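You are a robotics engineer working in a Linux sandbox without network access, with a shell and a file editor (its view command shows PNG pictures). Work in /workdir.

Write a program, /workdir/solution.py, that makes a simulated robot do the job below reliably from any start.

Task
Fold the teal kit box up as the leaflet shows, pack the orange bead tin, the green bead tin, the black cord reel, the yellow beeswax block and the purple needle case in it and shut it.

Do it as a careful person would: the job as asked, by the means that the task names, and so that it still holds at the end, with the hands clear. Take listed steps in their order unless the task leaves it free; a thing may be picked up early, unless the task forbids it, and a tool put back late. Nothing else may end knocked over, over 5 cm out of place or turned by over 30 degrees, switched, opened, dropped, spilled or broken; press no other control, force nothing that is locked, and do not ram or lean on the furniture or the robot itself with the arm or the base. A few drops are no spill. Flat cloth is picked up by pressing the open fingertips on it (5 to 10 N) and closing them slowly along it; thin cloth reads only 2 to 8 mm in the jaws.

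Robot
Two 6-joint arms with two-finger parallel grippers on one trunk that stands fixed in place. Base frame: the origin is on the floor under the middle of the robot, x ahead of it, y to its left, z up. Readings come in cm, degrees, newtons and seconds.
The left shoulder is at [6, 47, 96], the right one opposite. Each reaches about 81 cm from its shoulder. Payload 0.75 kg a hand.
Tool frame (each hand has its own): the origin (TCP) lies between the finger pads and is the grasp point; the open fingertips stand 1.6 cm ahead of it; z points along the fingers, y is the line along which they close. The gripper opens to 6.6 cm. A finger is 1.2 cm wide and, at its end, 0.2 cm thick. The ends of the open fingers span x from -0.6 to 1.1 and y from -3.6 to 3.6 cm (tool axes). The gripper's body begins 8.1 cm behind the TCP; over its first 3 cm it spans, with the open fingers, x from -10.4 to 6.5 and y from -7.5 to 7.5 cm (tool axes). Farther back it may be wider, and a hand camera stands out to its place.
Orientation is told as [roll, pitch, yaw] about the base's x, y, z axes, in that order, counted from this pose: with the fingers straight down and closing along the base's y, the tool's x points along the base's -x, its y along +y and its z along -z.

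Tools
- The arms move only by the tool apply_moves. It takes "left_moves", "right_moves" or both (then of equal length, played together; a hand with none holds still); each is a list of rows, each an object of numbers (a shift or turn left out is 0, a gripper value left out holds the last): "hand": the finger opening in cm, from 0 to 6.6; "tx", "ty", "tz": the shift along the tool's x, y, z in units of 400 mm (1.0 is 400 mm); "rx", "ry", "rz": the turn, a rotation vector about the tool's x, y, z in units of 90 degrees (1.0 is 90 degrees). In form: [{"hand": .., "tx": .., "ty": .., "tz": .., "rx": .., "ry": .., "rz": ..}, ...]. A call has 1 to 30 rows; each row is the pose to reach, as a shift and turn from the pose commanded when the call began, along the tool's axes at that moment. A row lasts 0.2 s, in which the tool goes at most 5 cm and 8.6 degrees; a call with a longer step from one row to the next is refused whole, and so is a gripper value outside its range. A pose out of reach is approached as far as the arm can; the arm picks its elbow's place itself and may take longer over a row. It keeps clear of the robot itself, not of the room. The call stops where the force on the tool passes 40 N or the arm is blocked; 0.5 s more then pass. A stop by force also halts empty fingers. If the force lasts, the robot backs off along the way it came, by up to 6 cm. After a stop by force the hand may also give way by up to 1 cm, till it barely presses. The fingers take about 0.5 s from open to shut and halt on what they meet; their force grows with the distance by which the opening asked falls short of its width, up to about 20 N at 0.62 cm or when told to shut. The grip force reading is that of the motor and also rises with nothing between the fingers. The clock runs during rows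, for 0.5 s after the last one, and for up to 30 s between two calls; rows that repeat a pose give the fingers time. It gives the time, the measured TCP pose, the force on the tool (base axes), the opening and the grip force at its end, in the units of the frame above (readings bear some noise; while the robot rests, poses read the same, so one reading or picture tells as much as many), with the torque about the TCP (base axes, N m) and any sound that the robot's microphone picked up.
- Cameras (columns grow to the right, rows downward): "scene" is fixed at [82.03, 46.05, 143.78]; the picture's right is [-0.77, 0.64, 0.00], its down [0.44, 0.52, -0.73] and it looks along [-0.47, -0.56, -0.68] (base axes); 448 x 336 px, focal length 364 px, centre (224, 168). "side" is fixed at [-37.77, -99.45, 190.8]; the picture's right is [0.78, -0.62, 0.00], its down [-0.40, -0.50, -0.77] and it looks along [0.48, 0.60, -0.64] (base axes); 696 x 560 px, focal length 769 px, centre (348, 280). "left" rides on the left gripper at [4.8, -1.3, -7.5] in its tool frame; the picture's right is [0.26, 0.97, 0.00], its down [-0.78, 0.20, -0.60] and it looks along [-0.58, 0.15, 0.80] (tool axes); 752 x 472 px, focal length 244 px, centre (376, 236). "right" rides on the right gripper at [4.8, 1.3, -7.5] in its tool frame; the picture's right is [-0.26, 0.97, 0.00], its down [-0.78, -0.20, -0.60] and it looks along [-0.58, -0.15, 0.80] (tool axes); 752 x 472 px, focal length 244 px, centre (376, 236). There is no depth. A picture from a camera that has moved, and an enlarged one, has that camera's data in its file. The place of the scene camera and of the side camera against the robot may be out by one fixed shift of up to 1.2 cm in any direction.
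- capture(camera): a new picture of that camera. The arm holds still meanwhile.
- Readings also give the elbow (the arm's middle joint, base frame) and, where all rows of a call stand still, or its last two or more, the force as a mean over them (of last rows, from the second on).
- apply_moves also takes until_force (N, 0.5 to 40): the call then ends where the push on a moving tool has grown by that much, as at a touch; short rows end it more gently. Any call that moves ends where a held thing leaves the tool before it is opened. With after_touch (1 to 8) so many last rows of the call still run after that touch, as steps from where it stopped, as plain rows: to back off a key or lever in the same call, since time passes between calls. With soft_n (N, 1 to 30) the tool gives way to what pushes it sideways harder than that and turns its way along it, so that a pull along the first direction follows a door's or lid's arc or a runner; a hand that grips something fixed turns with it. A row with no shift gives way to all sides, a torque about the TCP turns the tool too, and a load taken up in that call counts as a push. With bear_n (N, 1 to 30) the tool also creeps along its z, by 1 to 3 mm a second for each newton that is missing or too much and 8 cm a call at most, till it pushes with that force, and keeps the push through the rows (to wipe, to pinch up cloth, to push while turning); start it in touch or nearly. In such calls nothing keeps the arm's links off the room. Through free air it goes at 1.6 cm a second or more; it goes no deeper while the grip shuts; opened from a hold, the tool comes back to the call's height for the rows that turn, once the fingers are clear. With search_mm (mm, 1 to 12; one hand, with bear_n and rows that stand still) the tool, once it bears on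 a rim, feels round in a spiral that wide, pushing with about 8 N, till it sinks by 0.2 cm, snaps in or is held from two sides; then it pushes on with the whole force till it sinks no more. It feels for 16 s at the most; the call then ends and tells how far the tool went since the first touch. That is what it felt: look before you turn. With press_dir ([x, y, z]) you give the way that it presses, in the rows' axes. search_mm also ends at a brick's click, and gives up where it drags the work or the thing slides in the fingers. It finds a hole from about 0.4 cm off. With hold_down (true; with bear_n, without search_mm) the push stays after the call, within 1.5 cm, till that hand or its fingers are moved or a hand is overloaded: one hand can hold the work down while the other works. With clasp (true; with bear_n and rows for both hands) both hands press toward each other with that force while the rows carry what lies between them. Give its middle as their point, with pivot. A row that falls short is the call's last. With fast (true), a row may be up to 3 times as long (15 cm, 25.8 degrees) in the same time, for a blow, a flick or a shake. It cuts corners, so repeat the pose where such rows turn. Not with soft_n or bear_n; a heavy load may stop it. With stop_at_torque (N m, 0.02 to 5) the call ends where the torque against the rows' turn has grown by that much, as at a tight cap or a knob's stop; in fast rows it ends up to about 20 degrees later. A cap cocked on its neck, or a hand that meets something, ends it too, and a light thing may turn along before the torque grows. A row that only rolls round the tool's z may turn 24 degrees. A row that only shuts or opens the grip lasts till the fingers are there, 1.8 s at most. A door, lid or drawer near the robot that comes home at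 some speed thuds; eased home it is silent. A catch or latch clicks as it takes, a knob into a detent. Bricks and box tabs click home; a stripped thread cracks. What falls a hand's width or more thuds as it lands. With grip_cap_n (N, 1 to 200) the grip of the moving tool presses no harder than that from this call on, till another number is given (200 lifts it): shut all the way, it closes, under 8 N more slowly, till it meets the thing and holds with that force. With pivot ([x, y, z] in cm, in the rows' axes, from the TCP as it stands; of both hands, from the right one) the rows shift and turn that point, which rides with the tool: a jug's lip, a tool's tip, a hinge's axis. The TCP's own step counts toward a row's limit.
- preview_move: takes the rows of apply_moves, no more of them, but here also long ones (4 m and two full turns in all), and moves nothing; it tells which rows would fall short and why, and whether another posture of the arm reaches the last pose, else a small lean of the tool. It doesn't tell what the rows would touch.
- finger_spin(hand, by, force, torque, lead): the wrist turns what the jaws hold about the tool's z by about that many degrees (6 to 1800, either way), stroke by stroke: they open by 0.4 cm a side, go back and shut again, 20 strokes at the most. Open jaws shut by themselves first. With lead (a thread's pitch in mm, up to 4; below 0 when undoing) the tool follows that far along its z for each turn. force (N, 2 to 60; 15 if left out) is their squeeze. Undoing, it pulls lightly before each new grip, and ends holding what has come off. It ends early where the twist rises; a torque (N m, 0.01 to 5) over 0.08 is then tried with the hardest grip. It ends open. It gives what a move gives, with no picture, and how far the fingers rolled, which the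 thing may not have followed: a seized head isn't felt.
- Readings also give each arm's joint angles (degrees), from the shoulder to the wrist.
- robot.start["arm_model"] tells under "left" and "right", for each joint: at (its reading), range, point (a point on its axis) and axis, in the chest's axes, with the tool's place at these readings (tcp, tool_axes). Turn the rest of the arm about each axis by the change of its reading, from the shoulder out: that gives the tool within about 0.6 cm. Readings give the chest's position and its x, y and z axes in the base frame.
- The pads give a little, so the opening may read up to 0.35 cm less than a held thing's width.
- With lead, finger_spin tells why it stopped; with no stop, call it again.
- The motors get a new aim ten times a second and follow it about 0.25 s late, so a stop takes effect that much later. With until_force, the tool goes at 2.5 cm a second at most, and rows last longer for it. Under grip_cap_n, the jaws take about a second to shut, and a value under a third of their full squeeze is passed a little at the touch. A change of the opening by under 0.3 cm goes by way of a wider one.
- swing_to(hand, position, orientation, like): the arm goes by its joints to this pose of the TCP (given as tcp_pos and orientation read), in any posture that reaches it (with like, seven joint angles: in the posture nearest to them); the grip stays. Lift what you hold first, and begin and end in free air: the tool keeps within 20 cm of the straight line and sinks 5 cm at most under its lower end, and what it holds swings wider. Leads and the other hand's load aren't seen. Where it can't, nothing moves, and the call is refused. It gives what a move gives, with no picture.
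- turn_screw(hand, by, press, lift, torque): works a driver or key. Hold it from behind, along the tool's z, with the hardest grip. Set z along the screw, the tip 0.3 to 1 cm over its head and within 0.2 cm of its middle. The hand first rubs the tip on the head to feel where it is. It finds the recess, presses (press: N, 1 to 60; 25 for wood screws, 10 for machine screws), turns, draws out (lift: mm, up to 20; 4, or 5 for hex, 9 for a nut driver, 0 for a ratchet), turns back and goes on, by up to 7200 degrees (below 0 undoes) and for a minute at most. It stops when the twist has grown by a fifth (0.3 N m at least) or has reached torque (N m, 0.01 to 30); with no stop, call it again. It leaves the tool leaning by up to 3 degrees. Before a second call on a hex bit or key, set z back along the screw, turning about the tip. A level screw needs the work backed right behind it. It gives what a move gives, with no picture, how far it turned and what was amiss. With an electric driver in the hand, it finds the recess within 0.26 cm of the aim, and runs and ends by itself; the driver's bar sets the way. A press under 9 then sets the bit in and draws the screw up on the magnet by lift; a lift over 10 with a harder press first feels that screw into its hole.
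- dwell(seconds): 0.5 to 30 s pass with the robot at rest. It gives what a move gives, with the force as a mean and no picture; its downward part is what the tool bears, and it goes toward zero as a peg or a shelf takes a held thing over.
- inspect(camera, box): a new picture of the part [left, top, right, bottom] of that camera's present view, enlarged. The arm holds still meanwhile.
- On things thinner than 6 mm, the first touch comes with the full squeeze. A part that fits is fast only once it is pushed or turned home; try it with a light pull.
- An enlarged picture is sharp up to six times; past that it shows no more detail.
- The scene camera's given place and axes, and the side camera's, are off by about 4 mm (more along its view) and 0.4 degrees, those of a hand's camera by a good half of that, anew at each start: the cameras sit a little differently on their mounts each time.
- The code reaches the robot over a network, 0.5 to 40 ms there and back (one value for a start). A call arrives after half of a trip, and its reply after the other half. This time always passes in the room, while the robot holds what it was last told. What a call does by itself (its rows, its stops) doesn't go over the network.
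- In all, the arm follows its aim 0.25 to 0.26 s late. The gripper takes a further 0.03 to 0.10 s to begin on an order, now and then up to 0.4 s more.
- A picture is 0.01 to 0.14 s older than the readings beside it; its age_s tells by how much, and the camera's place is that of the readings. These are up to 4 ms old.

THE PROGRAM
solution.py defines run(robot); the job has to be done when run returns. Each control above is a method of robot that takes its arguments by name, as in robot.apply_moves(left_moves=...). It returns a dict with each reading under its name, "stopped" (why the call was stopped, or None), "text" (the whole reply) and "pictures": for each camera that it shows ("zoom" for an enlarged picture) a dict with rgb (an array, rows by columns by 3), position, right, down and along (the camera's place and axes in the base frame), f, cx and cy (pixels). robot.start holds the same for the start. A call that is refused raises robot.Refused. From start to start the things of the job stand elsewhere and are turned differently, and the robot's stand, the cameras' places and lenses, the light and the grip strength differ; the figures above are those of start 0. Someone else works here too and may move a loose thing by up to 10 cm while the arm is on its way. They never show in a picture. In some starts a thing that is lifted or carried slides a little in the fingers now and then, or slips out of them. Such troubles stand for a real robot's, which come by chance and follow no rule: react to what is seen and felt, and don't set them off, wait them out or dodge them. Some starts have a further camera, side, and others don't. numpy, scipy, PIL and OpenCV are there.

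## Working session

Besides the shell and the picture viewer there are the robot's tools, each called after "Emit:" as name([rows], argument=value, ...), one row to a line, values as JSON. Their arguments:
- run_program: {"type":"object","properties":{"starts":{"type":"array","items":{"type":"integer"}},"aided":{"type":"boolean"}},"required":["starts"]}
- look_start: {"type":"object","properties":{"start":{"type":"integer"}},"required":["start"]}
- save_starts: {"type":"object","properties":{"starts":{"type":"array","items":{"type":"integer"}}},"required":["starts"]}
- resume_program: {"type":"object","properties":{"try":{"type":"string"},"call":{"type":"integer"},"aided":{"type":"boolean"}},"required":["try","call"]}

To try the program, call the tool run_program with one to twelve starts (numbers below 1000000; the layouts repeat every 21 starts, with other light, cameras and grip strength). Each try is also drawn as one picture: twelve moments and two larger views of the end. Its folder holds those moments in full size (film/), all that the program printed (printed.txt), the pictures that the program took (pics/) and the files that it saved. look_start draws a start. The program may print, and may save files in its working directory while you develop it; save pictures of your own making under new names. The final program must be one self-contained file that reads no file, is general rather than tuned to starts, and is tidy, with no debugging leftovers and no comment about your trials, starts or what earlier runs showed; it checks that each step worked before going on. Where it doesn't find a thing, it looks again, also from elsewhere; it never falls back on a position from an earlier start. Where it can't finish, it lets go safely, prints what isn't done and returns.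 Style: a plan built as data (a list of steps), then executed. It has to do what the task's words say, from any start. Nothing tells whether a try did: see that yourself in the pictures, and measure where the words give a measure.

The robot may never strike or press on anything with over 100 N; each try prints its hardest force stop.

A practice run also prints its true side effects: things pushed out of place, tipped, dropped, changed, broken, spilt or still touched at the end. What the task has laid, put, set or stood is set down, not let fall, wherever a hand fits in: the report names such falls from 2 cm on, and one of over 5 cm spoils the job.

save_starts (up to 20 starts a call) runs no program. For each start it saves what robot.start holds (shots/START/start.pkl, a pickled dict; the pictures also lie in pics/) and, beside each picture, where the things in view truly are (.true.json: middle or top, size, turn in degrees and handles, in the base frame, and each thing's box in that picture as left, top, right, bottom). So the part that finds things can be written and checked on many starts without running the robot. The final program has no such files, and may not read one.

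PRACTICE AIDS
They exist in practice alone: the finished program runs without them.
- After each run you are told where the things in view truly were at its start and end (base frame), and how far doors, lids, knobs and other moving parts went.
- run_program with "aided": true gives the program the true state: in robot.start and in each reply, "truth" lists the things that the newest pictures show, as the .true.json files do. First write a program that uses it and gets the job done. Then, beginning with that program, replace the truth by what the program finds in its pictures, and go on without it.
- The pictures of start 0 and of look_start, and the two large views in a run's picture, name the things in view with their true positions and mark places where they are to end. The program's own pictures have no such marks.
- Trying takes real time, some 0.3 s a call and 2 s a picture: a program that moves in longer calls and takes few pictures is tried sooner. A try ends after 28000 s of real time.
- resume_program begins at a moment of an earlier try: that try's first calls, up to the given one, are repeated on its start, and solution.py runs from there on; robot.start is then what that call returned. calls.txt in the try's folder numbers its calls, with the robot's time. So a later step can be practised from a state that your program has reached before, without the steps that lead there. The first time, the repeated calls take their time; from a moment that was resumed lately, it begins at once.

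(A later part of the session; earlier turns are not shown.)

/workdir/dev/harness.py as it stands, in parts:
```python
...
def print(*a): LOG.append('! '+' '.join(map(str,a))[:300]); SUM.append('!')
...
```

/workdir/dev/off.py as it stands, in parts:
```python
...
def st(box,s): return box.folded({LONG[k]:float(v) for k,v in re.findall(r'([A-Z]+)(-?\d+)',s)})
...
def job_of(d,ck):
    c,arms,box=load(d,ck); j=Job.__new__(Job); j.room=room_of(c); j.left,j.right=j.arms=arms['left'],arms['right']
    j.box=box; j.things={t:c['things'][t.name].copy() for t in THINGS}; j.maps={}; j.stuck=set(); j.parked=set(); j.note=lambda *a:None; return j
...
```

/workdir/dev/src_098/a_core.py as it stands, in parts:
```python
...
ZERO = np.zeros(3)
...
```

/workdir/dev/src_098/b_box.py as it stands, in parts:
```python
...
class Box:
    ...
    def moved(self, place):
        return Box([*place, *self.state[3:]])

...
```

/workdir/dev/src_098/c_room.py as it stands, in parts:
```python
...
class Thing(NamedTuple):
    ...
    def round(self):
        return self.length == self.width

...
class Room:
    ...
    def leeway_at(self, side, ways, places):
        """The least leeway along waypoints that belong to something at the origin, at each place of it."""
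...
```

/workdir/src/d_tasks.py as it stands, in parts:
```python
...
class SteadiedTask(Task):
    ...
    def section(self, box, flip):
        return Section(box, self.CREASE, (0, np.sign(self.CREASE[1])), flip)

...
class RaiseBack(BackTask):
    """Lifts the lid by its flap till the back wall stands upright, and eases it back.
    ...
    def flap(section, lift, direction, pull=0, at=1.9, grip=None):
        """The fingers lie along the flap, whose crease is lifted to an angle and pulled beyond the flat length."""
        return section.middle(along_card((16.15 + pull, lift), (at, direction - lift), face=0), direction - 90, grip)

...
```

```bash
cd /workdir && cat > /tmp/t.py <<'E'
exec(open('dev/off.py').read())
j=job_of('runs/098_start35',875)
T=RaiseBack(); b=st(j.box,'BW0 LID0 FL68').moved(ZERO); P=np.array([[34,16,0.],[40,16,-10],[36,8,-40],[34,4,-30],[36,10,-20]])
for flip in (1,-1):
  sec=T.section(b,flip)
  for pose in ((0,58,0,8),(0,68,0,9),(0,68,0,8),(0,68,0,5.5),(0,68),(0,58),(20,78,.3),(45,90,.6),(45,94,.6),(46,98),(100,140,.6),(100,140)):
    print(flip,pose,j.room.leeway_at('left',[T.flap(sec,*pose)],P).round(1))
E
python3 /tmp/t.py; grep -n "def leeway_at" -B1 -A22 src/c_room.py
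```

```text
1 (0, 58, 0, 8) [0.8 1.4 1.4 1.4 1.4]
1 (0, 68, 0, 9) [0.5 4.6 4.8 3.8 4.3]
1 (0, 68, 0, 8) [0.3 3.9 3.9 3.9 3.9]
1 (0, 68, 0, 5.5) [-0.2  1.5  1.5  2.1  1.5]
1 (0, 68) [-0.5 -1.   1.   2.  -1. ]
1 (0, 58) [-1.  -1.   0.   0.6 -1. ]
1 (20, 78, 0.3) [-0.6  1.3  3.6  1.   1.1]
1 (45, 90, 0.6) [ 3.9  0.4  0.3 -0.3  0.3]
1 (45, 94, 0.6) [ 4.9  1.4 -0.4  0.6  1.2]
1 (46, 98) [ 5.6  2.5 -1.4  1.5  2.3]
1 (100, 140, 0.6) [1.8 2.7 3.9 1.3 2.5]
1 (100, 140) [2.  2.9 3.9 1.4 2.6]
-1 (0, 58, 0, 8) [0.8 1.4 1.4 1.4 1.4]
-1 (0, 68, 0, 9) [0.5 4.8 4.7 4.8 4.8]
-1 (0, 68, 0, 8) [0.3 3.9 3.9 3.9 3.9]
-1 (0, 68, 0, 5.5) [-0.2  1.5  1.5  2.3  1.5]
-1 (0, 68) [-0.5 -1.   1.5  2.6 -1. ]
-1 (0, 58) [-0.5 -1.   0.5  1.2 -1. ]
-1 (20, 78, 0.3) [0.8 5.6 5.6 5.6 5.6]
-1 (45, 90, 0.6) [5.8 9.  8.9 9.  9. ]
-1 (45, 94, 0.6) [6.5 9.  8.9 9.  9. ]
-1 (46, 98) [7.4 9.  9.  9.  9. ]
-1 (100, 140, 0.6) [1.8 2.7 5.3 1.3 2.5]
-1 (100, 140) [2.  2.9 5.4 1.4 2.6]
179-
180:    def leeway_at(self, side, ways, places):
181-        """The least leeway along waypoints that belong to something at the origin, at each place of it."""
182-        axes, origins = turn(places[:, 2:] * UP), places * [1, 1, 0]
183-        least, joints = np.full(len(places), 9.0), np.full((len(places), 6), np.nan)
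184-        for way in ways:
185-            i = np.flatnonzero(least > -2)
186-            if len(i):
187-                room, q = self.leeway(side, origins[i] + axes[i] @ way.tcp, axes[i] @ way.rot)
188-                least[i] = np.minimum(least[i], np.where((abs(q - joints[i]) > 2.6).any(1), -9, room))
189-                joints[i] = q
190-        return least
191-
192-    def clearance(self, side, tcps, rots, box, floor=3.0):
193-        """The leeway in each pose of a way through free air, over the table's things and the box."""
194-        room, q = self.leeway(side, tcps, rots)
195-        hand = tcps[:, None] + WHOLE_HAND @ np.swapaxes(rots, -1, -2)
196-        height = hand[..., 2] - TABLE
197-        room = np.minimum(room, height.min(1) - floor)
198-        room = np.minimum(room, np.maximum(lookup(self.to_clutter, hand) - 0.5, height - CLUTTER_HEIGHT).min(1))
199-        if box:
200-            room = np.minimum(room, KDTree(box.points(FACES)).query(hand)[0].min(1) - 1.2)
201-        return np.where(abs(np.diff(q, axis=0, prepend=q[:1])).max(1) > 2.6, -9, room)
202-
```

Emit:
run_program(starts=[27,33,35,36,37,38,42,43,44,45], aided=true)

```text
start 27: the program ran to its end; ended at 1872 s after 1135 calls; force stops 0; side effects: none; picture: runs/100_start27/film.png
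truly, at the start (base frame, cm): teal kit box middle [31.4, 16.9, 74.1], turned -77.0 degrees; orange bead tin middle [27.1, -2.7, 75.0], turned 76.0 degrees; teal kit box inside top [31.5, 17.0, 74.3], turned -77.0 degrees; green bead tin middle [58.4, -7.2, 75.0], turned -66.0 degrees; black cord reel middle [35.0, -1.8, 75.1], turned 1.0 degrees; yellow beeswax block middle [49.3, 0.8, 74.9], turned -68.0 degrees; purple needle case middle [49.7, -5.7, 74.8], turned -168.0 degrees; teal kit box right side middle [33.9, 6.4, 74.1], turned to 0.0 degrees (shut 90.0, open 0.0); teal kit box right front ear middle [25.3, 4.4, 74.1], turned to -0.0 degrees (shut 90.0, open 0.0); teal kit box right back ear middle [42.2, 8.4, 74.1], turned to 0.0 degrees (shut 90.0, open 0.0); teal kit box left lid wing middle [45.6, 30.4, 74.1], turned to 0.0 degrees (shut 90.0, open 0.0); teal kit box left back ear middle [37.2, 29.4, 74.1], turned to 0.0 degrees (shut 90.0, open 0.0); teal kit box lid middle [47.6, 20.8, 74.1], turned to -0.0 degrees (shut 90.0, open 0.0); teal kit box back wall middle [39.7, 18.9, 74.1], turned to -0.0 degrees (shut 90.0, open 0.0); teal kit box right lid wing middle [50.1, 11.3, 74.1], turned to 0.0 degrees (shut 90.0, open 0.0); teal kit box left side middle [28.9, 27.4, 74.1], turned to 0.0 degrees (shut 90.0, open 0.0)
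truly, at the end (base frame, cm): teal kit box middle [36.4, 13.5, 74.2], turned -13.0 degrees; orange bead tin middle [32.0, 13.9, 75.3], turned -102.0 degrees; teal kit box inside top [36.4, 13.6, 74.3], turned -13.0 degrees; green bead tin middle [40.5, 13.5, 75.3], turned -73.0 degrees; black cord reel middle [36.5, 15.4, 75.4], turned -24.0 degrees; yellow beeswax block middle [32.2, 10.5, 75.2], turned 173.0 degrees; purple needle case middle [38.8, 10.9, 75.2], turned 171.0 degrees; teal kit box lid flap middle [39.5, 27.1, 88.3], turned to 48.5 degrees (shut 90.0, open 0.0); teal kit box right lid wing middle [46.5, 22.7, 82.2], turned to 103.2 degrees (shut 90.0, open 0.0); teal kit box lid middle [39.2, 25.7, 81.3], turned to 44.4 degrees (shut 90.0, open 0.0); teal kit box left lid wing middle [31.2, 26.2, 82.2], turned to 99.4 degrees (shut 90.0, open 0.0); teal kit box right back ear middle [43.8, 17.4, 76.3], turned to 103.4 degrees (shut 90.0, open 0.0); teal kit box back wall middle [38.3, 21.7, 75.0], turned to 23.5 degrees (shut 90.0, open 0.0); teal kit box right side middle [44.8, 11.5, 76.3], turned to 89.8 degrees (shut 90.0, open 0.0); teal kit box left back ear middle [31.5, 20.2, 76.3], turned to 103.4 degrees (shut 90.0, open 0.0); box leaflet middle [78.1, 22.4, 87.3], turned -92.0 degrees
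truly, parts that move: teal kit box right side turns from 90 (shut) to 0 (open) degrees: 0 at the start, 0 to 148.2 on the way, 89.8 at the end; teal kit box right front ear turns from 90 (shut) to 0 (open) degrees: -0 at the start, -35.6 to 138 on the way, 89.5 at the end; teal kit box right back ear turns from 90 (shut) to 0 (open) degrees: 0 at the start, -35.5 to 172 on the way, 103.4 at the end; teal kit box left lid wing turns from 90 (shut) to 0 (open) degrees: 0 at the start, 0 to 172 on the way, 99.4 at the end; teal kit box left back ear turns from 90 (shut) to 0 (open) degrees: 0 at the start, -24.3 to 172 on the way, 103.4 at the end; teal kit box lid turns from 90 (shut) to 0 (open) degrees: -0 at the start, -1.4 to 99 on the way, 44.4 at the end; teal kit box back wall turns from 90 (shut) to 0 (open) degrees: -0 at the start, -1.6 to 86 on the way, 23.5 at the end; teal kit box right lid wing turns from 90 (shut) to 0 (open) degrees: 0 at the start, 0 to 172 on the way, 103.2 at the end
RS28 RS28 RS69 RS77 RS88 LS23 LS68 LS61 LS85 LF79 RF74 LB78 RB80 WT-4 WT-3 WT9 WT24 WT59 FW30 ! IW49 IW96 LB104 RB105 LW38 LW68 LW92 RW37 RW69 RW84 RW102 FL35 FL67 BW38 yellow+ purple- purple+ orange+ green+ black+ LID78 LID82 bent+ LID33 ! bent- LID45 bent+ LID45 ! bent- LID47 TROUBLE the lid doesn't stay as it should | calls 1135 t 1872 real 1927 cpu 56

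start 33: the program ran to its end; ended at 2046 s after 1234 calls; force stops 2, the hardest at 44 N; side effects: none; picture: runs/100_start33/film.png
truly, at the start (base frame, cm): teal kit box middle [44.4, 23.1, 74.1], turned 78.0 degrees; orange bead tin middle [27.3, 3.9, 75.0], turned 88.0 degrees; teal kit box inside top [44.2, 23.1, 74.3], turned 78.0 degrees; green bead tin middle [54.0, 1.7, 75.0], turned 72.0 degrees; black cord reel middle [38.1, -5.1, 75.1], turned -12.0 degrees; yellow beeswax block middle [51.2, -4.5, 74.9], turned -84.0 degrees; purple needle case middle [37.9, 1.9, 74.8], turned 83.0 degrees; teal kit box back wall middle [36.0, 24.9, 74.1], turned to -0.0 degrees (shut 90.0, open 0.0); teal kit box lid middle [28.1, 26.7, 74.1], turned to -0.0 degrees (shut 90.0, open 0.0); teal kit box left side middle [42.0, 12.5, 74.1], turned to 0.0 degrees (shut 90.0, open 0.0); teal kit box left front ear middle [50.6, 10.7, 74.1], turned to -0.0 degrees (shut 90.0, open 0.0); teal kit box right back ear middle [38.4, 35.5, 74.1], turned to 0.0 degrees (shut 90.0, open 0.0); teal kit box right lid wing middle [29.9, 36.3, 74.1], turned to 0.0 degrees (shut 90.0, open 0.0); teal kit box left back ear middle [33.7, 14.4, 74.1], turned to 0.0 degrees (shut 90.0, open 0.0); teal kit box left lid wing middle [25.7, 17.2, 74.1], turned to 0.0 degrees (shut 90.0, open 0.0); teal kit box lid flap middle [20.7, 28.3, 74.1], turned to -0.0 degrees (shut 90.0, open 0.0)
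truly, at the end (base frame, cm): teal kit box middle [34.8, 12.3, 74.2], turned -15.0 degrees; orange bead tin middle [30.3, 13.1, 75.3], turned -63.0 degrees; teal kit box inside top [34.9, 12.5, 74.3], turned -15.0 degrees; green bead tin middle [39.2, 12.0, 75.3], turned -12.0 degrees; black cord reel middle [34.9, 15.9, 75.4], turned 29.0 degrees; yellow beeswax block middle [30.5, 9.8, 75.2], turned 179.0 degrees; purple needle case middle [37.0, 9.1, 75.2], turned -24.0 degrees; teal kit box lid flap middle [37.9, 23.8, 89.2], turned to 48.5 degrees (shut 90.0, open 0.0); teal kit box left lid wing middle [29.7, 24.1, 82.7], turned to 99.5 degrees (shut 90.0, open 0.0); teal kit box lid middle [37.8, 23.4, 82.1], turned to 46.3 degrees (shut 90.0, open 0.0); teal kit box right lid wing middle [45.2, 19.9, 82.7], turned to 95.4 degrees (shut 90.0, open 0.0); teal kit box left back ear middle [30.2, 19.3, 76.3], turned to 103.3 degrees (shut 90.0, open 0.0); teal kit box left side middle [26.5, 14.6, 76.3], turned to 90.8 degrees (shut 90.0, open 0.0); teal kit box wall top middle [33.2, 6.4, 78.4], turned to 95.2 degrees (shut 90.0, open 0.0); teal kit box back wall middle [37.0, 20.3, 75.2], turned to 30.3 degrees (shut 90.0, open 0.0); teal kit box right back ear middle [42.3, 16.0, 76.3], turned to 103.3 degrees (shut 90.0, open 0.0)
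truly, parts that move: teal kit box back wall turns from 90 (shut) to 0 (open) degrees: -0 at the start, -0.4 to 51.4 on the way, 30.3 at the end; teal kit box lid turns from 90 (shut) to 0 (open) degrees: -0 at the start, -0.9 to 103.9 on the way, 46.3 at the end; teal kit box left side turns from 90 (shut) to 0 (open) degrees: 0 at the start, 0 to 147.3 on the way, 90.8 at the end; teal kit box left front ear turns from 90 (shut) to 0 (open) degrees: -0 at the start, -28.9 to 137.4 on the way, 89.6 at the end; teal kit box right back ear turns from 90 (shut) to 0 (open) degrees: 0 at the start, -31.8 to 172 on the way, 103.3 at the end; teal kit box right lid wing turns from 90 (shut) to 0 (open) degrees: 0 at the start, -0.3 to 170.2 on the way, 95.4 at the end; teal kit box left back ear turns from 90 (shut) to 0 (open) degrees: 0 at the start, -28.9 to 172 on the way, 103.3 at the end; teal kit box left lid wing turns from 90 (shut) to 0 (open) degrees: 0 at the start, 0 to 172 on the way, 99.5 at the end
LS27 LS68 LS84 RS31 RS68 RS85 LF75 RF78 ! LB74 RB80 WT7 WT27 WT30 WT39 WT66 FW25 IW96 RB103 LB104 LW41 LW68 LW100 RW58 RW85 FL41 FL68 BW39 yellow- yellow+ purple+ orange+ green+ black+ bent+ LID34 ! bent+ LID30 ! bent+ LID42 ! bent+ LID46 ! bent- LID46 ! bent+ LID64 TROUBLE the box can't be made out | calls 1234 t 2046 real 2194 cpu 127

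start 35: the program ran to its end; ended at 1919 s after 1232 calls; force stops 4, the hardest at 44 N; side effects: none; picture: runs/100_start35/film.png
truly, at the start (base frame, cm): teal kit box middle [34.4, 11.7, 74.1], turned -104.0 degrees; orange bead tin middle [36.0, -17.4, 75.0], turned -5.0 degrees; teal kit box inside top [34.6, 11.6, 74.3], turned -104.0 degrees; green bead tin middle [54.9, -18.4, 75.0], turned 14.0 degrees; black cord reel middle [27.7, -5.8, 75.1], turned -71.0 degrees; yellow beeswax block middle [27.3, -20.0, 74.9], turned 158.0 degrees; purple needle case middle [47.8, -20.7, 74.8], turned 73.0 degrees; teal kit box front wall middle [26.1, 13.7, 74.1], turned to -0.0 degrees (shut 90.0, open 0.0); teal kit box back wall middle [42.8, 9.6, 74.1], turned to -0.0 degrees (shut 90.0, open 0.0); teal kit box wall top middle [23.7, 14.3, 74.1], turned to -0.0 degrees (shut 90.0, open 0.0); teal kit box right side middle [31.9, 1.1, 74.1], turned to 0.0 degrees (shut 90.0, open 0.0); teal kit box left side middle [37.0, 22.2, 74.1], turned to 0.0 degrees (shut 90.0, open 0.0); teal kit box inner wall middle [21.3, 14.8, 74.1], turned to 0.0 degrees (shut 90.0, open 0.0); teal kit box right front ear middle [23.4, 3.2, 74.1], turned to -0.0 degrees (shut 90.0, open 0.0); teal kit box left front ear middle [28.4, 24.2, 74.1], turned to -0.0 degrees (shut 90.0, open 0.0); teal kit box right back ear middle [40.2, -0.8, 74.1], turned to 0.0 degrees (shut 90.0, open 0.0)
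truly, at the end (base frame, cm): teal kit box middle [34.0, 16.7, 74.1], turned 0.0 degrees; orange bead tin middle [29.4, 16.3, 75.3], turned 31.0 degrees; teal kit box inside top [34.0, 16.9, 74.3], turned 0.0 degrees; green bead tin middle [38.4, 16.9, 75.3], turned 59.0 degrees; black cord reel middle [34.1, 18.4, 75.4], turned -59.0 degrees; yellow beeswax block middle [30.3, 13.0, 75.2], turned -174.0 degrees; purple needle case middle [36.8, 13.9, 75.1], turned -180.0 degrees; teal kit box lid flap middle [34.0, 29.7, 89.0], turned to 48.6 degrees (shut 90.0, open 0.0); teal kit box left lid wing middle [26.1, 27.3, 82.7], turned to 98.8 degrees (shut 90.0, open 0.0); teal kit box wall top middle [34.0, 10.6, 78.4], turned to 94.0 degrees (shut 90.0, open 0.0); teal kit box lid middle [34.0, 28.7, 82.0], turned to 40.5 degrees (shut 90.0, open 0.0); teal kit box right lid wing middle [42.0, 27.3, 82.7], turned to 99.1 degrees (shut 90.0, open 0.0); teal kit box left front ear middle [28.1, 10.6, 76.3], turned to 89.5 degrees (shut 90.0, open 0.0); teal kit box inner wall middle [34.0, 11.0, 76.3], turned to 85.0 degrees (shut 90.0, open 0.0); teal kit box front wall middle [34.0, 10.2, 76.3], turned to 89.3 degrees (shut 90.0, open 0.0); teal kit box left side middle [25.4, 16.7, 76.3], turned to 89.7 degrees (shut 90.0, open 0.0)
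truly, parts that move: teal kit box front wall turns from 90 (shut) to 0 (open) degrees: -0 at the start, -1.2 to 92.9 on the way, 89.3 at the end; teal kit box back wall turns from 90 (shut) to 0 (open) degrees: -0 at the start, -0.4 to 51.9 on the way, 31 at the end; teal kit box wall top turns from 90 (shut) to 0 (open) degrees: -0 at the start, -0 to 119.4 on the way, 94 at the end; teal kit box right side turns from 90 (shut) to 0 (open) degrees: 0 at the start, 0 to 139.2 on the way, 89.8 at the end; teal kit box left side turns from 90 (shut) to 0 (open) degrees: 0 at the start, 0 to 143.9 on the way, 89.7 at the end; teal kit box inner wall turns from 90 (shut) to 0 (open) degrees: 0 at the start, -2.8 to 108.7 on the way, 85 at the end; teal kit box right front ear turns from 90 (shut) to 0 (open) degrees: -0 at the start, -11.7 to 142 on the way, 89.5 at the end; teal kit box left front ear turns from 90 (shut) to 0 (open) degrees: -0 at the start, -22.2 to 139.4 on the way, 89.5 at the end
LS24 LS68 LS79 LS83 RS17 RS19 RS20 RS19 RS22 RS68 RS78 RS79 RF80 LF76 LB75 RB82 ! WT5 ! WT15 WT31 WT60 FW31 IW96 RB103 LW27 LW68 LW98 RW30 RW68 RW99 FL22 FL68 LB104 BW39 yellow- yellow+ purple- purple+ orange+ green+ black+ bent+ LID37 ! ! bent+ LID44 ! bent+ LID17 ! ! bent+ LID40 ! bent+ LID42 ! bent+ LID36 TROUBLE the lid doesn't stay as it should | calls 1232 t 1919 real 2106 cpu 58

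start 36: the program ran to its end; ended at 1486 s after 941 calls; force stops 0; side effects: none; picture: runs/100_start36/film.png
truly, at the start (base frame, cm): teal kit box middle [40.9, 18.7, 74.1], turned -87.0 degrees; orange bead tin middle [48.4, -0.9, 75.0], turned 73.0 degrees; teal kit box inside top [41.1, 18.7, 74.3], turned -87.0 degrees; green bead tin middle [27.9, -3.4, 75.0], turned 67.0 degrees; black cord reel middle [56.8, 4.0, 75.1], turned -36.0 degrees; yellow beeswax block middle [26.7, 5.0, 74.9], turned -111.0 degrees; purple needle case middle [45.9, -9.5, 74.8], turned 73.0 degrees; teal kit box front wall middle [32.4, 18.2, 74.1], turned to -0.0 degrees (shut 90.0, open 0.0); teal kit box wall top middle [29.9, 18.0, 74.1], turned to -0.0 degrees (shut 90.0, open 0.0); teal kit box left side middle [40.3, 29.5, 74.1], turned to 0.0 degrees (shut 90.0, open 0.0); teal kit box inner wall middle [27.4, 17.9, 74.1], turned to 0.0 degrees (shut 90.0, open 0.0); teal kit box left front ear middle [31.5, 28.9, 74.1], turned to -0.0 degrees (shut 90.0, open 0.0); teal kit box back wall middle [49.5, 19.2, 74.1], turned to -0.0 degrees (shut 90.0, open 0.0); teal kit box right side middle [41.6, 7.9, 74.1], turned to 0.0 degrees (shut 90.0, open 0.0); teal kit box right front ear middle [32.8, 7.4, 74.1], turned to -0.0 degrees (shut 90.0, open 0.0); teal kit box left back ear middle [48.8, 30.0, 74.1], turned to 0.0 degrees (shut 90.0, open 0.0)
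truly, at the end (base frame, cm): teal kit box middle [34.2, 15.6, 74.2], turned -1.0 degrees; teal kit box inside top [34.2, 15.8, 74.3], turned -1.0 degrees; green bead tin middle [38.6, 18.3, 75.3], turned 86.0 degrees; black cord reel middle [34.0, 18.5, 75.4], turned -5.0 degrees; yellow beeswax block middle [30.5, 13.7, 75.2], turned 178.0 degrees; purple needle case middle [37.0, 14.1, 75.2], turned -180.0 degrees; teal kit box right back ear middle [40.5, 21.5, 76.3], turned to 91.7 degrees (shut 90.0, open 0.0); teal kit box right lid wing middle [42.2, 16.0, 76.5], turned to 97.9 degrees (shut 90.0, open 0.0); teal kit box right side middle [42.8, 15.5, 76.3], turned to 89.9 degrees (shut 90.0, open 0.0); teal kit box back wall middle [34.3, 22.1, 76.3], turned to 87.5 degrees (shut 90.0, open 0.0); teal kit box lid middle [34.2, 16.3, 78.1], turned to 95.7 degrees (shut 90.0, open 0.0); teal kit box right front ear middle [40.0, 9.4, 76.3], turned to 89.5 degrees (shut 90.0, open 0.0); teal kit box wall top middle [34.1, 9.5, 78.4], turned to 95.1 degrees (shut 90.0, open 0.0); teal kit box left back ear middle [28.1, 21.7, 76.3], turned to 91.8 degrees (shut 90.0, open 0.0); teal kit box lid flap middle [34.1, 10.4, 76.1], turned to 83.8 degrees (shut 90.0, open 0.0); teal kit box inner wall middle [34.1, 9.9, 76.3], turned to 84.0 degrees (shut 90.0, open 0.0)
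truly, parts that move: teal kit box front wall turns from 90 (shut) to 0 (open) degrees: -0 at the start, -0.1 to 92.1 on the way, 89.3 at the end; teal kit box wall top turns from 90 (shut) to 0 (open) degrees: -0 at the start, -0.1 to 122.8 on the way, 95.1 at the end; teal kit box left side turns from 90 (shut) to 0 (open) degrees: 0 at the start, 0 to 148.1 on the way, 89.9 at the end; teal kit box inner wall turns from 90 (shut) to 0 (open) degrees: 0 at the start, -4 to 108.4 on the way, 84 at the end; teal kit box left front ear turns from 90 (shut) to 0 (open) degrees: -0 at the start, -34.9 to 142.8 on the way, 89.5 at the end; teal kit box back wall turns from 90 (shut) to 0 (open) degrees: -0 at the start, -0.4 to 87.5 on the way, 87.5 at the end; teal kit box right side turns from 90 (shut) to 0 (open) degrees: 0 at the start, 0 to 144 on the way, 89.9 at the end; teal kit box right front ear turns from 90 (shut) to 0 (open) degrees: -0 at the start, -22.3 to 141.6 on the way, 89.5 at the end
LS21 LS68 LS79 LS88 RS24 RS66 RS82 LF80 RF80 LB75 RB78 WT14 WT31 WT67 FW26 IW96 LB103 RB103 LW34 LW68 LW100 RW36 RW69 RW98 FL36 FL68 BW38 yellow+ purple- ! purple- purple+ orange+ green+ black+ ! bent+ LID15 ! bent+ LID30 LID90 | calls 941 t 1486 real 1564 cpu 47

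start 37: the program ran to its end; ended at 1815 s after 1133 calls; force stops 2, the hardest at 46 N; side effects: none; picture: runs/100_start37/film.png
truly, at the start (base frame, cm): teal kit box middle [34.0, 27.2, 74.1], turned -93.0 degrees; orange bead tin middle [36.5, -2.0, 75.0], turned 97.0 degrees; teal kit box inside top [34.2, 27.2, 74.3], turned -93.0 degrees; green bead tin middle [49.9, -5.3, 75.0], turned 43.0 degrees; black cord reel middle [29.8, -6.5, 75.1], turned 24.0 degrees; yellow beeswax block middle [34.2, 9.1, 74.9], turned -46.0 degrees; purple needle case middle [42.8, -1.5, 74.8], turned -100.0 degrees; teal kit box right side middle [33.6, 16.4, 74.1], turned to 0.0 degrees (shut 90.0, open 0.0); teal kit box right back ear middle [42.1, 16.0, 74.1], turned to 0.0 degrees (shut 90.0, open 0.0); teal kit box back wall middle [42.6, 26.8, 74.1], turned to -0.0 degrees (shut 90.0, open 0.0); teal kit box right front ear middle [24.8, 16.8, 74.1], turned to -0.0 degrees (shut 90.0, open 0.0); teal kit box front wall middle [25.5, 27.6, 74.1], turned to -0.0 degrees (shut 90.0, open 0.0); teal kit box right lid wing middle [50.5, 16.7, 74.1], turned to 0.0 degrees (shut 90.0, open 0.0); teal kit box lid middle [50.6, 26.5, 74.1], turned to -0.0 degrees (shut 90.0, open 0.0); teal kit box wall top middle [23.0, 27.7, 74.1], turned to -0.0 degrees (shut 90.0, open 0.0); teal kit box inner wall middle [20.5, 27.8, 74.1], turned to -0.0 degrees (shut 90.0, open 0.0)
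truly, at the end (base frame, cm): teal kit box middle [40.2, 15.6, 74.1], turned -5.0 degrees; orange bead tin middle [34.9, 17.3, 75.3], turned 111.0 degrees; teal kit box inside top [40.2, 15.7, 74.3], turned -5.0 degrees; green bead tin middle [44.4, 16.5, 75.3], turned 175.0 degrees; black cord reel middle [40.4, 18.1, 75.4], turned 49.0 degrees; yellow beeswax block middle [36.1, 13.9, 75.2], turned 176.0 degrees; purple needle case middle [42.4, 13.8, 75.1], turned -5.0 degrees; teal kit box back wall middle [40.8, 22.1, 76.3], turned to 87.3 degrees (shut 90.0, open 0.0); teal kit box right back ear middle [46.9, 21.1, 76.2], turned to 89.4 degrees (shut 90.0, open 0.0); teal kit box lid middle [40.3, 16.3, 78.1], turned to 95.9 degrees (shut 90.0, open 0.0); teal kit box left back ear middle [34.7, 22.2, 76.2], turned to 89.4 degrees (shut 90.0, open 0.0); teal kit box right lid wing middle [48.2, 15.3, 76.5], turned to 97.5 degrees (shut 90.0, open 0.0); teal kit box right side middle [48.7, 14.8, 76.3], turned to 91.7 degrees (shut 90.0, open 0.0); teal kit box left lid wing middle [32.2, 16.8, 76.5], turned to 95.0 degrees (shut 90.0, open 0.0); teal kit box left side middle [31.7, 16.4, 76.3], turned to 91.7 degrees (shut 90.0, open 0.0); teal kit box wall top middle [39.6, 9.5, 78.4], turned to 95.0 degrees (shut 90.0, open 0.0)
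truly, parts that move: teal kit box right side turns from 90 (shut) to 0 (open) degrees: 0 at the start, 0 to 145.2 on the way, 91.7 at the end; teal kit box right back ear turns from 90 (shut) to 0 (open) degrees: 0 at the start, -25.7 to 172 on the way, 89.4 at the end; teal kit box back wall turns from 90 (shut) to 0 (open) degrees: -0 at the start, -0.5 to 87.3 on the way, 87.3 at the end; teal kit box right front ear turns from 90 (shut) to 0 (open) degrees: -0 at the start, -25.8 to 138 on the way, 89.6 at the end; teal kit box front wall turns from 90 (shut) to 0 (open) degrees: -0 at the start, -0.4 to 93.3 on the way, 89.4 at the end; teal kit box right lid wing turns from 90 (shut) to 0 (open) degrees: 0 at the start, 0 to 172 on the way, 97.5 at the end; teal kit box lid turns from 90 (shut) to 0 (open) degrees: -0 at the start, -0.3 to 95.9 on the way, 95.9 at the end; teal kit box wall top turns from 90 (shut) to 0 (open) degrees: -0 at the start, -0 to 121.4 on the way, 95 at the end
LS30 LS68 LS83 RS29 RS69 ! RS85 LF79 RF75 LB79 RB72 WT9 ! WT18 WT28 WT46 WT62 FW27 IW96 LB103 RB103 LW41 LW69 LW97 RW41 RW69 RW101 FL40 FL69 BW40 yellow+ purple+ orange+ green+ black+ ! bent+ LID31 ! bent+ LID29 ! bent+ LID29 ! bent+ LID30 ! bent+ LID29 LID92 | calls 1133 t 1815 real 1902 cpu 50

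start 38: the program ran to its end; ended at 1703 s after 1112 calls; force stops 0; side effects: none; picture: runs/100_start38/film.png
truly, at the start (base frame, cm): teal kit box middle [36.7, 18.8, 74.1], turned -72.0 degrees; orange bead tin middle [35.0, 0.7, 75.0], turned -65.0 degrees; teal kit box inside top [36.9, 18.8, 74.3], turned -72.0 degrees; green bead tin middle [55.7, 1.8, 75.0], turned 150.0 degrees; black cord reel middle [38.3, -9.7, 75.1], turned 60.0 degrees; yellow beeswax block middle [28.9, -7.4, 74.9], turned 60.0 degrees; purple needle case middle [48.2, -5.2, 74.8], turned 25.0 degrees; teal kit box back wall middle [44.9, 21.4, 74.1], turned to -0.0 degrees (shut 90.0, open 0.0); teal kit box front wall middle [28.5, 16.2, 74.1], turned to -0.0 degrees (shut 90.0, open 0.0); teal kit box left side middle [33.4, 29.1, 74.1], turned to 0.0 degrees (shut 90.0, open 0.0); teal kit box wall top middle [26.2, 15.4, 74.1], turned to -0.0 degrees (shut 90.0, open 0.0); teal kit box right side middle [40.0, 8.5, 74.1], turned to 0.0 degrees (shut 90.0, open 0.0); teal kit box right front ear middle [31.6, 5.8, 74.1], turned to -0.0 degrees (shut 90.0, open 0.0); teal kit box left back ear middle [41.5, 31.7, 74.1], turned to 0.0 degrees (shut 90.0, open 0.0); teal kit box left front ear middle [25.0, 26.4, 74.1], turned to -0.0 degrees (shut 90.0, open 0.0); teal kit box inner wall middle [23.8, 14.7, 74.1], turned to 0.0 degrees (shut 90.0, open 0.0)
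truly, at the end (base frame, cm): teal kit box middle [59.8, 0.6, 74.2], turned -90.0 degrees; orange bead tin middle [62.3, 5.4, 75.3], turned -139.0 degrees; teal kit box inside top [60.0, 0.6, 74.3], turned -90.0 degrees; green bead tin middle [33.9, -0.5, 75.0], turned 171.0 degrees; black cord reel middle [33.7, -7.7, 75.1], turned 81.0 degrees; yellow beeswax block middle [57.8, 4.5, 75.2], turned -90.0 degrees; purple needle case middle [57.8, -2.1, 75.2], turned -90.0 degrees; teal kit box wall top middle [53.7, 0.6, 78.4], turned to 95.1 degrees (shut 90.0, open 0.0); teal kit box front wall middle [53.3, 0.6, 76.3], turned to 89.3 degrees (shut 90.0, open 0.0); teal kit box right front ear middle [53.7, -5.3, 76.3], turned to 89.5 degrees (shut 90.0, open 0.0); teal kit box inner wall middle [54.1, 0.6, 76.3], turned to 83.9 degrees (shut 90.0, open 0.0); teal kit box left front ear middle [53.7, 6.6, 76.3], turned to 89.5 degrees (shut 90.0, open 0.0); teal kit box right side middle [59.8, -8.0, 76.3], turned to 89.8 degrees (shut 90.0, open 0.0); teal kit box left side middle [59.8, 9.3, 76.3], turned to 89.8 degrees (shut 90.0, open 0.0); red warp roller middle [47.6, 54.0, 77.0], turned -90.0 degrees; teal kit box right back ear middle [65.3, -5.7, 76.3], turned to 102.6 degrees (shut 90.0, open 0.0)
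truly, parts that move: teal kit box back wall turns from 90 (shut) to 0 (open) degrees: -0 at the start, -0.2 to 53.1 on the way, 52.8 at the end; teal kit box front wall turns from 90 (shut) to 0 (open) degrees: -0 at the start, -0.2 to 93.3 on the way, 89.3 at the end; teal kit box left side turns from 90 (shut) to 0 (open) degrees: 0 at the start, 0 to 145.5 on the way, 89.8 at the end; teal kit box wall top turns from 90 (shut) to 0 (open) degrees: -0 at the start, -0 to 115.2 on the way, 95.1 at the end; teal kit box right side turns from 90 (shut) to 0 (open) degrees: 0 at the start, 0 to 143.5 on the way, 89.8 at the end; teal kit box right front ear turns from 90 (shut) to 0 (open) degrees: -0 at the start, -21.7 to 139.5 on the way, 89.5 at the end; teal kit box left back ear turns from 90 (shut) to 0 (open) degrees: 0 at the start, -26.5 to 172 on the way, 102.5 at the end; teal kit box left front ear turns from 90 (shut) to 0 (open) degrees: -0 at the start, -26.3 to 144.5 on the way, 89.5 at the end
LS27 LS68 LS83 RS27 RS69 RS80 RS84 LF80 RF79 LB81 RB75 WT6 WT26 WT60 FW28 IW96 LB103 RB103 LW29 LW68 LW96 RW37 RW68 RW101 FL33 FL69 ! BW-2 ! BW-1 BW38 yellow+ purple- purple+ orange+ ! green- green- green- black- black- black- green- green- green- black- black- black- green- green- TROUBLE the green bead tin doesn't stay as it should | calls 1112 t 1703 real 1593 cpu 67

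start 42: the program ran to its end; ended at 1275 s after 757 calls; force stops 1, the hardest at 44 N; side effects: none; picture: runs/100_start42/film.png
truly, at the start (base frame, cm): teal kit box middle [37.9, 0.2, 74.1], turned 14.0 degrees; orange bead tin middle [43.3, -22.2, 75.0], turned -88.0 degrees; teal kit box inside top [37.8, 0.4, 74.3], turned 14.0 degrees; green bead tin middle [33.0, -22.4, 75.0], turned 96.0 degrees; black cord reel middle [53.1, -14.1, 75.1], turned 121.0 degrees; yellow beeswax block middle [50.8, -20.8, 74.9], turned -136.0 degrees; purple needle case middle [59.8, -14.3, 74.8], turned 33.0 degrees; teal kit box back wall middle [35.8, 8.5, 74.1], turned to -0.0 degrees (shut 90.0, open 0.0); teal kit box left side middle [27.4, -2.5, 74.1], turned to 0.0 degrees (shut 90.0, open 0.0); teal kit box left back ear middle [25.3, 5.8, 74.1], turned to 0.0 degrees (shut 90.0, open 0.0); teal kit box front wall middle [40.0, -8.1, 74.1], turned to -0.0 degrees (shut 90.0, open 0.0); teal kit box right side middle [48.4, 2.9, 74.1], turned to 0.0 degrees (shut 90.0, open 0.0); teal kit box wall top middle [40.6, -10.5, 74.1], turned to -0.0 degrees (shut 90.0, open 0.0); teal kit box left front ear middle [29.6, -11.0, 74.1], turned to -0.0 degrees (shut 90.0, open 0.0); teal kit box right back ear middle [46.2, 11.1, 74.1], turned to 0.0 degrees (shut 90.0, open 0.0); teal kit box lid middle [33.8, 16.3, 74.1], turned to -0.0 degrees (shut 90.0, open 0.0)
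truly, at the end (base frame, cm): teal kit box middle [35.3, 13.4, 74.1], turned -9.0 degrees; orange bead tin middle [31.2, 15.6, 75.3], turned -84.0 degrees; teal kit box inside top [35.3, 13.5, 74.3], turned -9.0 degrees; green bead tin middle [39.6, 14.6, 75.3], turned 89.0 degrees; black cord reel middle [35.8, 15.6, 75.4], turned 178.0 degrees; yellow beeswax block middle [31.0, 11.9, 75.2], turned 172.0 degrees; purple needle case middle [37.9, 10.7, 75.1], turned 170.0 degrees; teal kit box right back ear middle [42.5, 18.3, 76.3], turned to 90.6 degrees (shut 90.0, open 0.0); teal kit box right lid wing middle [43.3, 12.5, 76.7], turned to 96.6 degrees (shut 90.0, open 0.0); teal kit box back wall middle [36.4, 19.8, 76.3], turned to 87.3 degrees (shut 90.0, open 0.0); teal kit box lid middle [35.4, 14.0, 78.3], turned to 93.9 degrees (shut 90.0, open 0.0); teal kit box right side middle [43.9, 11.9, 76.3], turned to 89.7 degrees (shut 90.0, open 0.0); teal kit box left back ear middle [30.2, 20.3, 76.3], turned to 90.7 degrees (shut 90.0, open 0.0); teal kit box wall top middle [34.3, 7.3, 78.5], turned to 80.8 degrees (shut 90.0, open 0.0); teal kit box right front ear middle [40.2, 6.4, 76.3], turned to 89.5 degrees (shut 90.0, open 0.0); teal kit box lid flap middle [34.4, 8.2, 76.5], turned to 85.7 degrees (shut 90.0, open 0.0)
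truly, parts that move: teal kit box back wall turns from 90 (shut) to 0 (open) degrees: -0 at the start, -0.3 to 87.3 on the way, 87.3 at the end; teal kit box left side turns from 90 (shut) to 0 (open) degrees: 0 at the start, 0 to 146.1 on the way, 89.7 at the end; teal kit box left back ear turns from 90 (shut) to 0 (open) degrees: 0 at the start, -27.8 to 172 on the way, 90.7 at the end; teal kit box front wall turns from 90 (shut) to 0 (open) degrees: -0 at the start, -0.2 to 93.3 on the way, 89.4 at the end; teal kit box right side turns from 90 (shut) to 0 (open) degrees: 0 at the start, 0 to 146.1 on the way, 89.7 at the end; teal kit box wall top turns from 90 (shut) to 0 (open) degrees: -0 at the start, -0 to 108 on the way, 80.8 at the end; teal kit box left front ear turns from 90 (shut) to 0 (open) degrees: -0 at the start, -27.9 to 140.4 on the way, 89.5 at the end; teal kit box right back ear turns from 90 (shut) to 0 (open) degrees: 0 at the start, -26.4 to 172 on the way, 90.6 at the end
LS24 LS68 LS83 RS24 RS68 RS83 LF78 ! RF78 LB75 RB81 WT-1 WT-1 WT-2 WT10 WT23 WT57 FW31 IW96 LB103 RB103 LW40 LW69 LW100 RW41 RW67 RW88 FL40 FL68 BW38 yellow- yellow+ purple- purple+ orange+ green+ black- black+ LID91 | calls 757 t 1275 real 1303 cpu 36

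start 43: the program ran to its end; ended at 1831 s after 1177 calls; force stops 1, the hardest at 40 N; side effects: none; picture: runs/100_start43/film.png
truly, at the start (base frame, cm): teal kit box middle [31.9, 10.4, 74.1], turned -104.0 degrees; orange bead tin middle [30.4, -9.5, 75.0], turned -111.0 degrees; teal kit box inside top [32.1, 10.3, 74.3], turned -104.0 degrees; green bead tin middle [55.3, -7.1, 75.0], turned -37.0 degrees; black cord reel middle [32.1, -19.2, 75.1], turned 147.0 degrees; yellow beeswax block middle [44.5, -14.8, 74.9], turned 66.0 degrees; purple needle case middle [53.3, -18.5, 74.8], turned -16.0 degrees; teal kit box right back ear middle [37.7, -2.1, 74.1], turned to 0.0 degrees (shut 90.0, open 0.0); teal kit box right lid wing middle [46.1, -3.1, 74.1], turned to 0.0 degrees (shut 90.0, open 0.0); teal kit box right side middle [29.4, -0.2, 74.1], turned to 0.0 degrees (shut 90.0, open 0.0); teal kit box front wall middle [23.6, 12.4, 74.1], turned to -0.0 degrees (shut 90.0, open 0.0); teal kit box wall top middle [21.2, 12.9, 74.1], turned to -0.0 degrees (shut 90.0, open 0.0); teal kit box right front ear middle [20.9, 1.9, 74.1], turned to -0.0 degrees (shut 90.0, open 0.0); teal kit box inner wall middle [18.8, 13.5, 74.1], turned to -0.0 degrees (shut 90.0, open 0.0); teal kit box back wall middle [40.3, 8.3, 74.1], turned to -0.0 degrees (shut 90.0, open 0.0); teal kit box left side middle [34.5, 20.9, 74.1], turned to 0.0 degrees (shut 90.0, open 0.0)
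truly, at the end (base frame, cm): teal kit box middle [36.3, 16.9, 74.2], turned -3.0 degrees; orange bead tin middle [31.9, 17.3, 75.3], turned -103.0 degrees; teal kit box inside top [36.3, 17.1, 74.3], turned -3.0 degrees; green bead tin middle [40.6, 17.0, 75.3], turned -53.0 degrees; black cord reel middle [35.8, 19.0, 75.4], turned 138.0 degrees; yellow beeswax block middle [32.5, 13.9, 75.2], turned -178.0 degrees; purple needle case middle [39.7, 14.2, 75.2], turned -3.0 degrees; teal kit box lid flap middle [36.9, 29.3, 89.2], turned to 49.6 degrees (shut 90.0, open 0.0); teal kit box left lid wing middle [28.9, 27.6, 82.8], turned to 99.4 degrees (shut 90.0, open 0.0); teal kit box lid middle [36.9, 28.6, 82.1], turned to 41.8 degrees (shut 90.0, open 0.0); teal kit box right lid wing middle [44.8, 26.8, 82.8], turned to 97.3 degrees (shut 90.0, open 0.0); teal kit box wall top middle [36.0, 10.8, 78.4], turned to 95.2 degrees (shut 90.0, open 0.0); teal kit box left front ear middle [30.1, 11.2, 76.3], turned to 89.5 degrees (shut 90.0, open 0.0); teal kit box inner wall middle [36.0, 11.2, 76.3], turned to 83.8 degrees (shut 90.0, open 0.0); teal kit box front wall middle [36.0, 10.5, 76.3], turned to 89.3 degrees (shut 90.0, open 0.0); teal kit box left side middle [27.7, 17.4, 76.3], turned to 89.8 degrees (shut 90.0, open 0.0)
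truly, parts that move: teal kit box right back ear turns from 90 (shut) to 0 (open) degrees: 0 at the start, -41.4 to 172 on the way, 103.2 at the end; teal kit box right lid wing turns from 90 (shut) to 0 (open) degrees: 0 at the start, 0 to 172 on the way, 97.3 at the end; teal kit box right side turns from 90 (shut) to 0 (open) degrees: 0 at the start, 0 to 149.6 on the way, 89.8 at the end; teal kit box front wall turns from 90 (shut) to 0 (open) degrees: -0 at the start, -0.3 to 92.2 on the way, 89.3 at the end; teal kit box wall top turns from 90 (shut) to 0 (open) degrees: -0 at the start, -0 to 129.8 on the way, 95.2 at the end; teal kit box right front ear turns from 90 (shut) to 0 (open) degrees: -0 at the start, -41.5 to 145.2 on the way, 89.5 at the end; teal kit box inner wall turns from 90 (shut) to 0 (open) degrees: -0 at the start, -4.5 to 109.2 on the way, 83.8 at the end; teal kit box back wall turns from 90 (shut) to 0 (open) degrees: -0 at the start, -0.3 to 51.6 on the way, 32.2 at the end
LS29 LS68 LS83 RS29 RS68 RS76 RS89 ! LF76 RF88 LB79 RB81 WT-2 WT13 WT25 WT42 WT58 FW34 IW96 LB103 RB103 LW51 LW66 LW99 RW34 RW69 RW97 FL29 FL67 BW40 yellow- yellow+ purple- purple+ orange+ green- green+ black- black+ bent+ LID36 ! bent+ LID41 ! bent+ LID51 ! bent+ LID41 ! bent- LID42 ! bent+ LID44 TROUBLE the lid doesn't stay as it should | calls 1177 t 1831 real 1900 cpu 53

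start 44: the program ran to its end; ended at 2032 s after 1206 calls; force stops 5, the hardest at 49 N; side effects: none; picture: runs/100_start44/film.png
truly, at the start (base frame, cm): teal kit box middle [54.6, 20.0, 74.1], turned -4.0 degrees; orange bead tin middle [29.2, 11.8, 75.0], turned -96.0 degrees; teal kit box inside top [54.6, 20.1, 74.3], turned -4.0 degrees; green bead tin middle [53.6, -4.0, 75.0], turned -1.0 degrees; black cord reel middle [39.8, 2.6, 75.1], turned -77.0 degrees; yellow beeswax block middle [33.5, -2.6, 74.9], turned 101.0 degrees; purple needle case middle [43.0, -4.3, 74.8], turned 33.0 degrees; teal kit box left side middle [43.8, 20.7, 74.1], turned to 0.0 degrees (shut 90.0, open 0.0); teal kit box left front ear middle [43.2, 11.9, 74.1], turned to -0.0 degrees (shut 90.0, open 0.0); teal kit box left back ear middle [44.4, 29.2, 74.1], turned to 0.0 degrees (shut 90.0, open 0.0); teal kit box front wall middle [54.0, 11.4, 74.1], turned to -0.0 degrees (shut 90.0, open 0.0); teal kit box left lid wing middle [46.0, 37.5, 74.1], turned to 0.0 degrees (shut 90.0, open 0.0); teal kit box wall top middle [53.8, 8.9, 74.1], turned to 0.0 degrees (shut 90.0, open 0.0); teal kit box back wall middle [55.1, 28.5, 74.1], turned to -0.0 degrees (shut 90.0, open 0.0); teal kit box inner wall middle [53.6, 6.5, 74.1], turned to 0.0 degrees (shut 90.0, open 0.0); teal kit box lid middle [55.7, 36.5, 74.1], turned to 0.0 degrees (shut 90.0, open 0.0)
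truly, at the end (base frame, cm): teal kit box middle [35.0, 23.5, 74.1], turned -9.0 degrees; orange bead tin middle [29.6, 23.5, 75.3], turned -70.0 degrees; teal kit box inside top [35.0, 23.6, 74.3], turned -9.0 degrees; green bead tin middle [39.0, 23.2, 75.3], turned -8.0 degrees; black cord reel middle [34.9, 25.1, 75.4], turned -116.0 degrees; yellow beeswax block middle [30.7, 20.2, 75.2], turned -1.0 degrees; purple needle case middle [37.5, 19.7, 75.1], turned -11.0 degrees; teal kit box lid flap middle [37.0, 37.1, 87.9], turned to 44.5 degrees (shut 90.0, open 0.0); teal kit box right lid wing middle [44.6, 33.3, 81.5], turned to 95.6 degrees (shut 90.0, open 0.0); teal kit box lid middle [36.9, 35.9, 80.8], turned to 56.8 degrees (shut 90.0, open 0.0); teal kit box right back ear middle [42.0, 28.0, 76.3], turned to 103.1 degrees (shut 90.0, open 0.0); teal kit box left lid wing middle [28.8, 35.7, 81.5], turned to 99.4 degrees (shut 90.0, open 0.0); teal kit box right side middle [43.5, 22.2, 76.3], turned to 89.7 degrees (shut 90.0, open 0.0); teal kit box back wall middle [36.3, 31.9, 74.7], turned to 13.8 degrees (shut 90.0, open 0.0); teal kit box left back ear middle [29.6, 29.9, 76.3], turned to 103.0 degrees (shut 90.0, open 0.0); teal kit box wall top middle [34.1, 17.4, 78.4], turned to 94.0 degrees (shut 90.0, open 0.0)
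truly, parts that move: teal kit box left side turns from 90 (shut) to 0 (open) degrees: 0 at the start, -0.2 to 150.6 on the way, 89.7 at the end; teal kit box left front ear turns from 90 (shut) to 0 (open) degrees: -0 at the start, -46.1 to 137.9 on the way, 89.5 at the end; teal kit box left back ear turns from 90 (shut) to 0 (open) degrees: 0 at the start, -46.1 to 172 on the way, 103 at the end; teal kit box front wall turns from 90 (shut) to 0 (open) degrees: -0 at the start, -0.2 to 93.1 on the way, 89.3 at the end; teal kit box left lid wing turns from 90 (shut) to 0 (open) degrees: 0 at the start, 0 to 172 on the way, 99.4 at the end; teal kit box wall top turns from 90 (shut) to 0 (open) degrees: 0 at the start, -0.1 to 116.5 on the way, 94 at the end; teal kit box back wall turns from 90 (shut) to 0 (open) degrees: -0 at the start, -0.3 to 48.1 on the way, 13.8 at the end; teal kit box inner wall turns from 90 (shut) to 0 (open) degrees: 0 at the start, -5.4 to 105.4 on the way, 85 at the end
! LS-1 ! LS0 LS29 LS69 LS78 LS67 LS90 RS28 RS68 ! RS80 RS81 ! LF73 LF79 RF80 LB74 RB82 WT-0 WT10 WT29 WT24 WT40 WT62 FW29 IW96 LB103 RB105 LW39 LW69 LW100 ! RW7 RW57 RW96 FL34 FL68 BW31 yellow+ purple- purple+ orange+ green+ black+ ! bent+ LID35 ! bent+ LID45 ! bent- LID49 ! bent- LID48 ! bent- LID52 ! bent- LID59 TROUBLE the lid doesn't stay as it should | calls 1206 t 2032 real 2241 cpu 62

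start 45: the program ran to its end; ended at 1882 s after 1153 calls; force stops 1, the hardest at 40 N; side effects: none; picture: runs/100_start45/film.png
truly, at the start (base frame, cm): teal kit box middle [35.6, 11.0, 74.1], turned -89.0 degrees; orange bead tin middle [34.8, -16.9, 75.0], turned -18.0 degrees; teal kit box inside top [35.8, 11.0, 74.3], turned -89.0 degrees; green bead tin middle [42.7, -15.4, 75.0], turned -104.0 degrees; black cord reel middle [27.5, -23.8, 75.1], turned -6.0 degrees; yellow beeswax block middle [47.7, -5.3, 74.9], turned -157.0 degrees; purple needle case middle [58.3, -11.0, 74.8], turned -4.0 degrees; teal kit box front wall middle [27.1, 10.8, 74.1], turned to -0.0 degrees (shut 90.0, open 0.0); teal kit box wall top middle [24.6, 10.8, 74.1], turned to -0.0 degrees (shut 90.0, open 0.0); teal kit box left side middle [35.4, 21.8, 74.1], turned to 0.0 degrees (shut 90.0, open 0.0); teal kit box left front ear middle [26.7, 21.6, 74.1], turned to -0.0 degrees (shut 90.0, open 0.0); teal kit box inner wall middle [22.1, 10.7, 74.1], turned to 0.0 degrees (shut 90.0, open 0.0); teal kit box back wall middle [44.2, 11.2, 74.1], turned to -0.0 degrees (shut 90.0, open 0.0); teal kit box right side middle [35.8, 0.2, 74.1], turned to 0.0 degrees (shut 90.0, open 0.0); teal kit box right front ear middle [27.1, 0.0, 74.1], turned to -0.0 degrees (shut 90.0, open 0.0); teal kit box left back ear middle [43.9, 21.9, 74.1], turned to 0.0 degrees (shut 90.0, open 0.0)
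truly, at the end (base frame, cm): teal kit box middle [40.4, 12.9, 74.1], turned -50.0 degrees; orange bead tin middle [37.2, 16.5, 75.3], turned -52.0 degrees; teal kit box inside top [40.6, 13.0, 74.3], turned -50.0 degrees; green bead tin middle [43.5, 10.1, 75.3], turned -143.0 degrees; black cord reel middle [41.3, 14.7, 75.4], turned 98.0 degrees; yellow beeswax block middle [35.2, 13.7, 75.2], turned 135.0 degrees; purple needle case middle [40.0, 9.3, 75.1], turned -51.0 degrees; teal kit box lid flap middle [51.5, 22.1, 88.1], turned to 46.5 degrees (shut 90.0, open 0.0); teal kit box wall top middle [35.7, 9.0, 78.4], turned to 94.0 degrees (shut 90.0, open 0.0); teal kit box right lid wing middle [54.3, 14.0, 82.0], turned to 95.7 degrees (shut 90.0, open 0.0); teal kit box left lid wing middle [44.1, 26.3, 82.0], turned to 99.8 degrees (shut 90.0, open 0.0); teal kit box lid middle [50.2, 21.1, 81.1], turned to 46.2 degrees (shut 90.0, open 0.0); teal kit box inner wall middle [36.0, 9.3, 76.3], turned to 85.0 degrees (shut 90.0, open 0.0); teal kit box front wall middle [35.5, 8.8, 76.3], turned to 89.3 degrees (shut 90.0, open 0.0); teal kit box right front ear middle [39.5, 4.4, 76.3], turned to 89.5 degrees (shut 90.0, open 0.0); teal kit box left front ear middle [31.9, 13.6, 76.3], turned to 89.5 degrees (shut 90.0, open 0.0)
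truly, parts that move: teal kit box front wall turns from 90 (shut) to 0 (open) degrees: -0 at the start, -2.8 to 93.7 on the way, 89.3 at the end; teal kit box wall top turns from 90 (shut) to 0 (open) degrees: -0 at the start, -0 to 117.1 on the way, 94 at the end; teal kit box left side turns from 90 (shut) to 0 (open) degrees: 0 at the start, 0 to 143.6 on the way, 89.8 at the end; teal kit box left front ear turns from 90 (shut) to 0 (open) degrees: -0 at the start, -22.6 to 141.5 on the way, 89.5 at the end; teal kit box inner wall turns from 90 (shut) to 0 (open) degrees: 0 at the start, -4.3 to 107.5 on the way, 85 at the end; teal kit box back wall turns from 90 (shut) to 0 (open) degrees: -0 at the start, -0.2 to 50.3 on the way, 20.8 at the end; teal kit box right side turns from 90 (shut) to 0 (open) degrees: 0 at the start, 0 to 142 on the way, 89.8 at the end; teal kit box right front ear turns from 90 (shut) to 0 (open) degrees: -0 at the start, -17.8 to 141.6 on the way, 89.5 at the end
LS29 LS68 LS82 RS26 RS68 RS80 RS80 LF78 RF79 LB81 RB79 WT-2 WT-2 WT4 ! WT11 WT22 WT60 FW28 IW96 LB103 RB103 LW39 LW69 LW101 RW55 RW86 FL35 FL68 BW40 yellow- yellow+ purple- purple+ orange+ green+ black- black+ ! bent+ LID38 ! bent+ LID46 ! bent- LID43 ! bent- LID45 ! bent- LID48 ! bent- LID49 TROUBLE the lid doesn't stay as it should | calls 1153 t 1882 real 1939 cpu 54
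```

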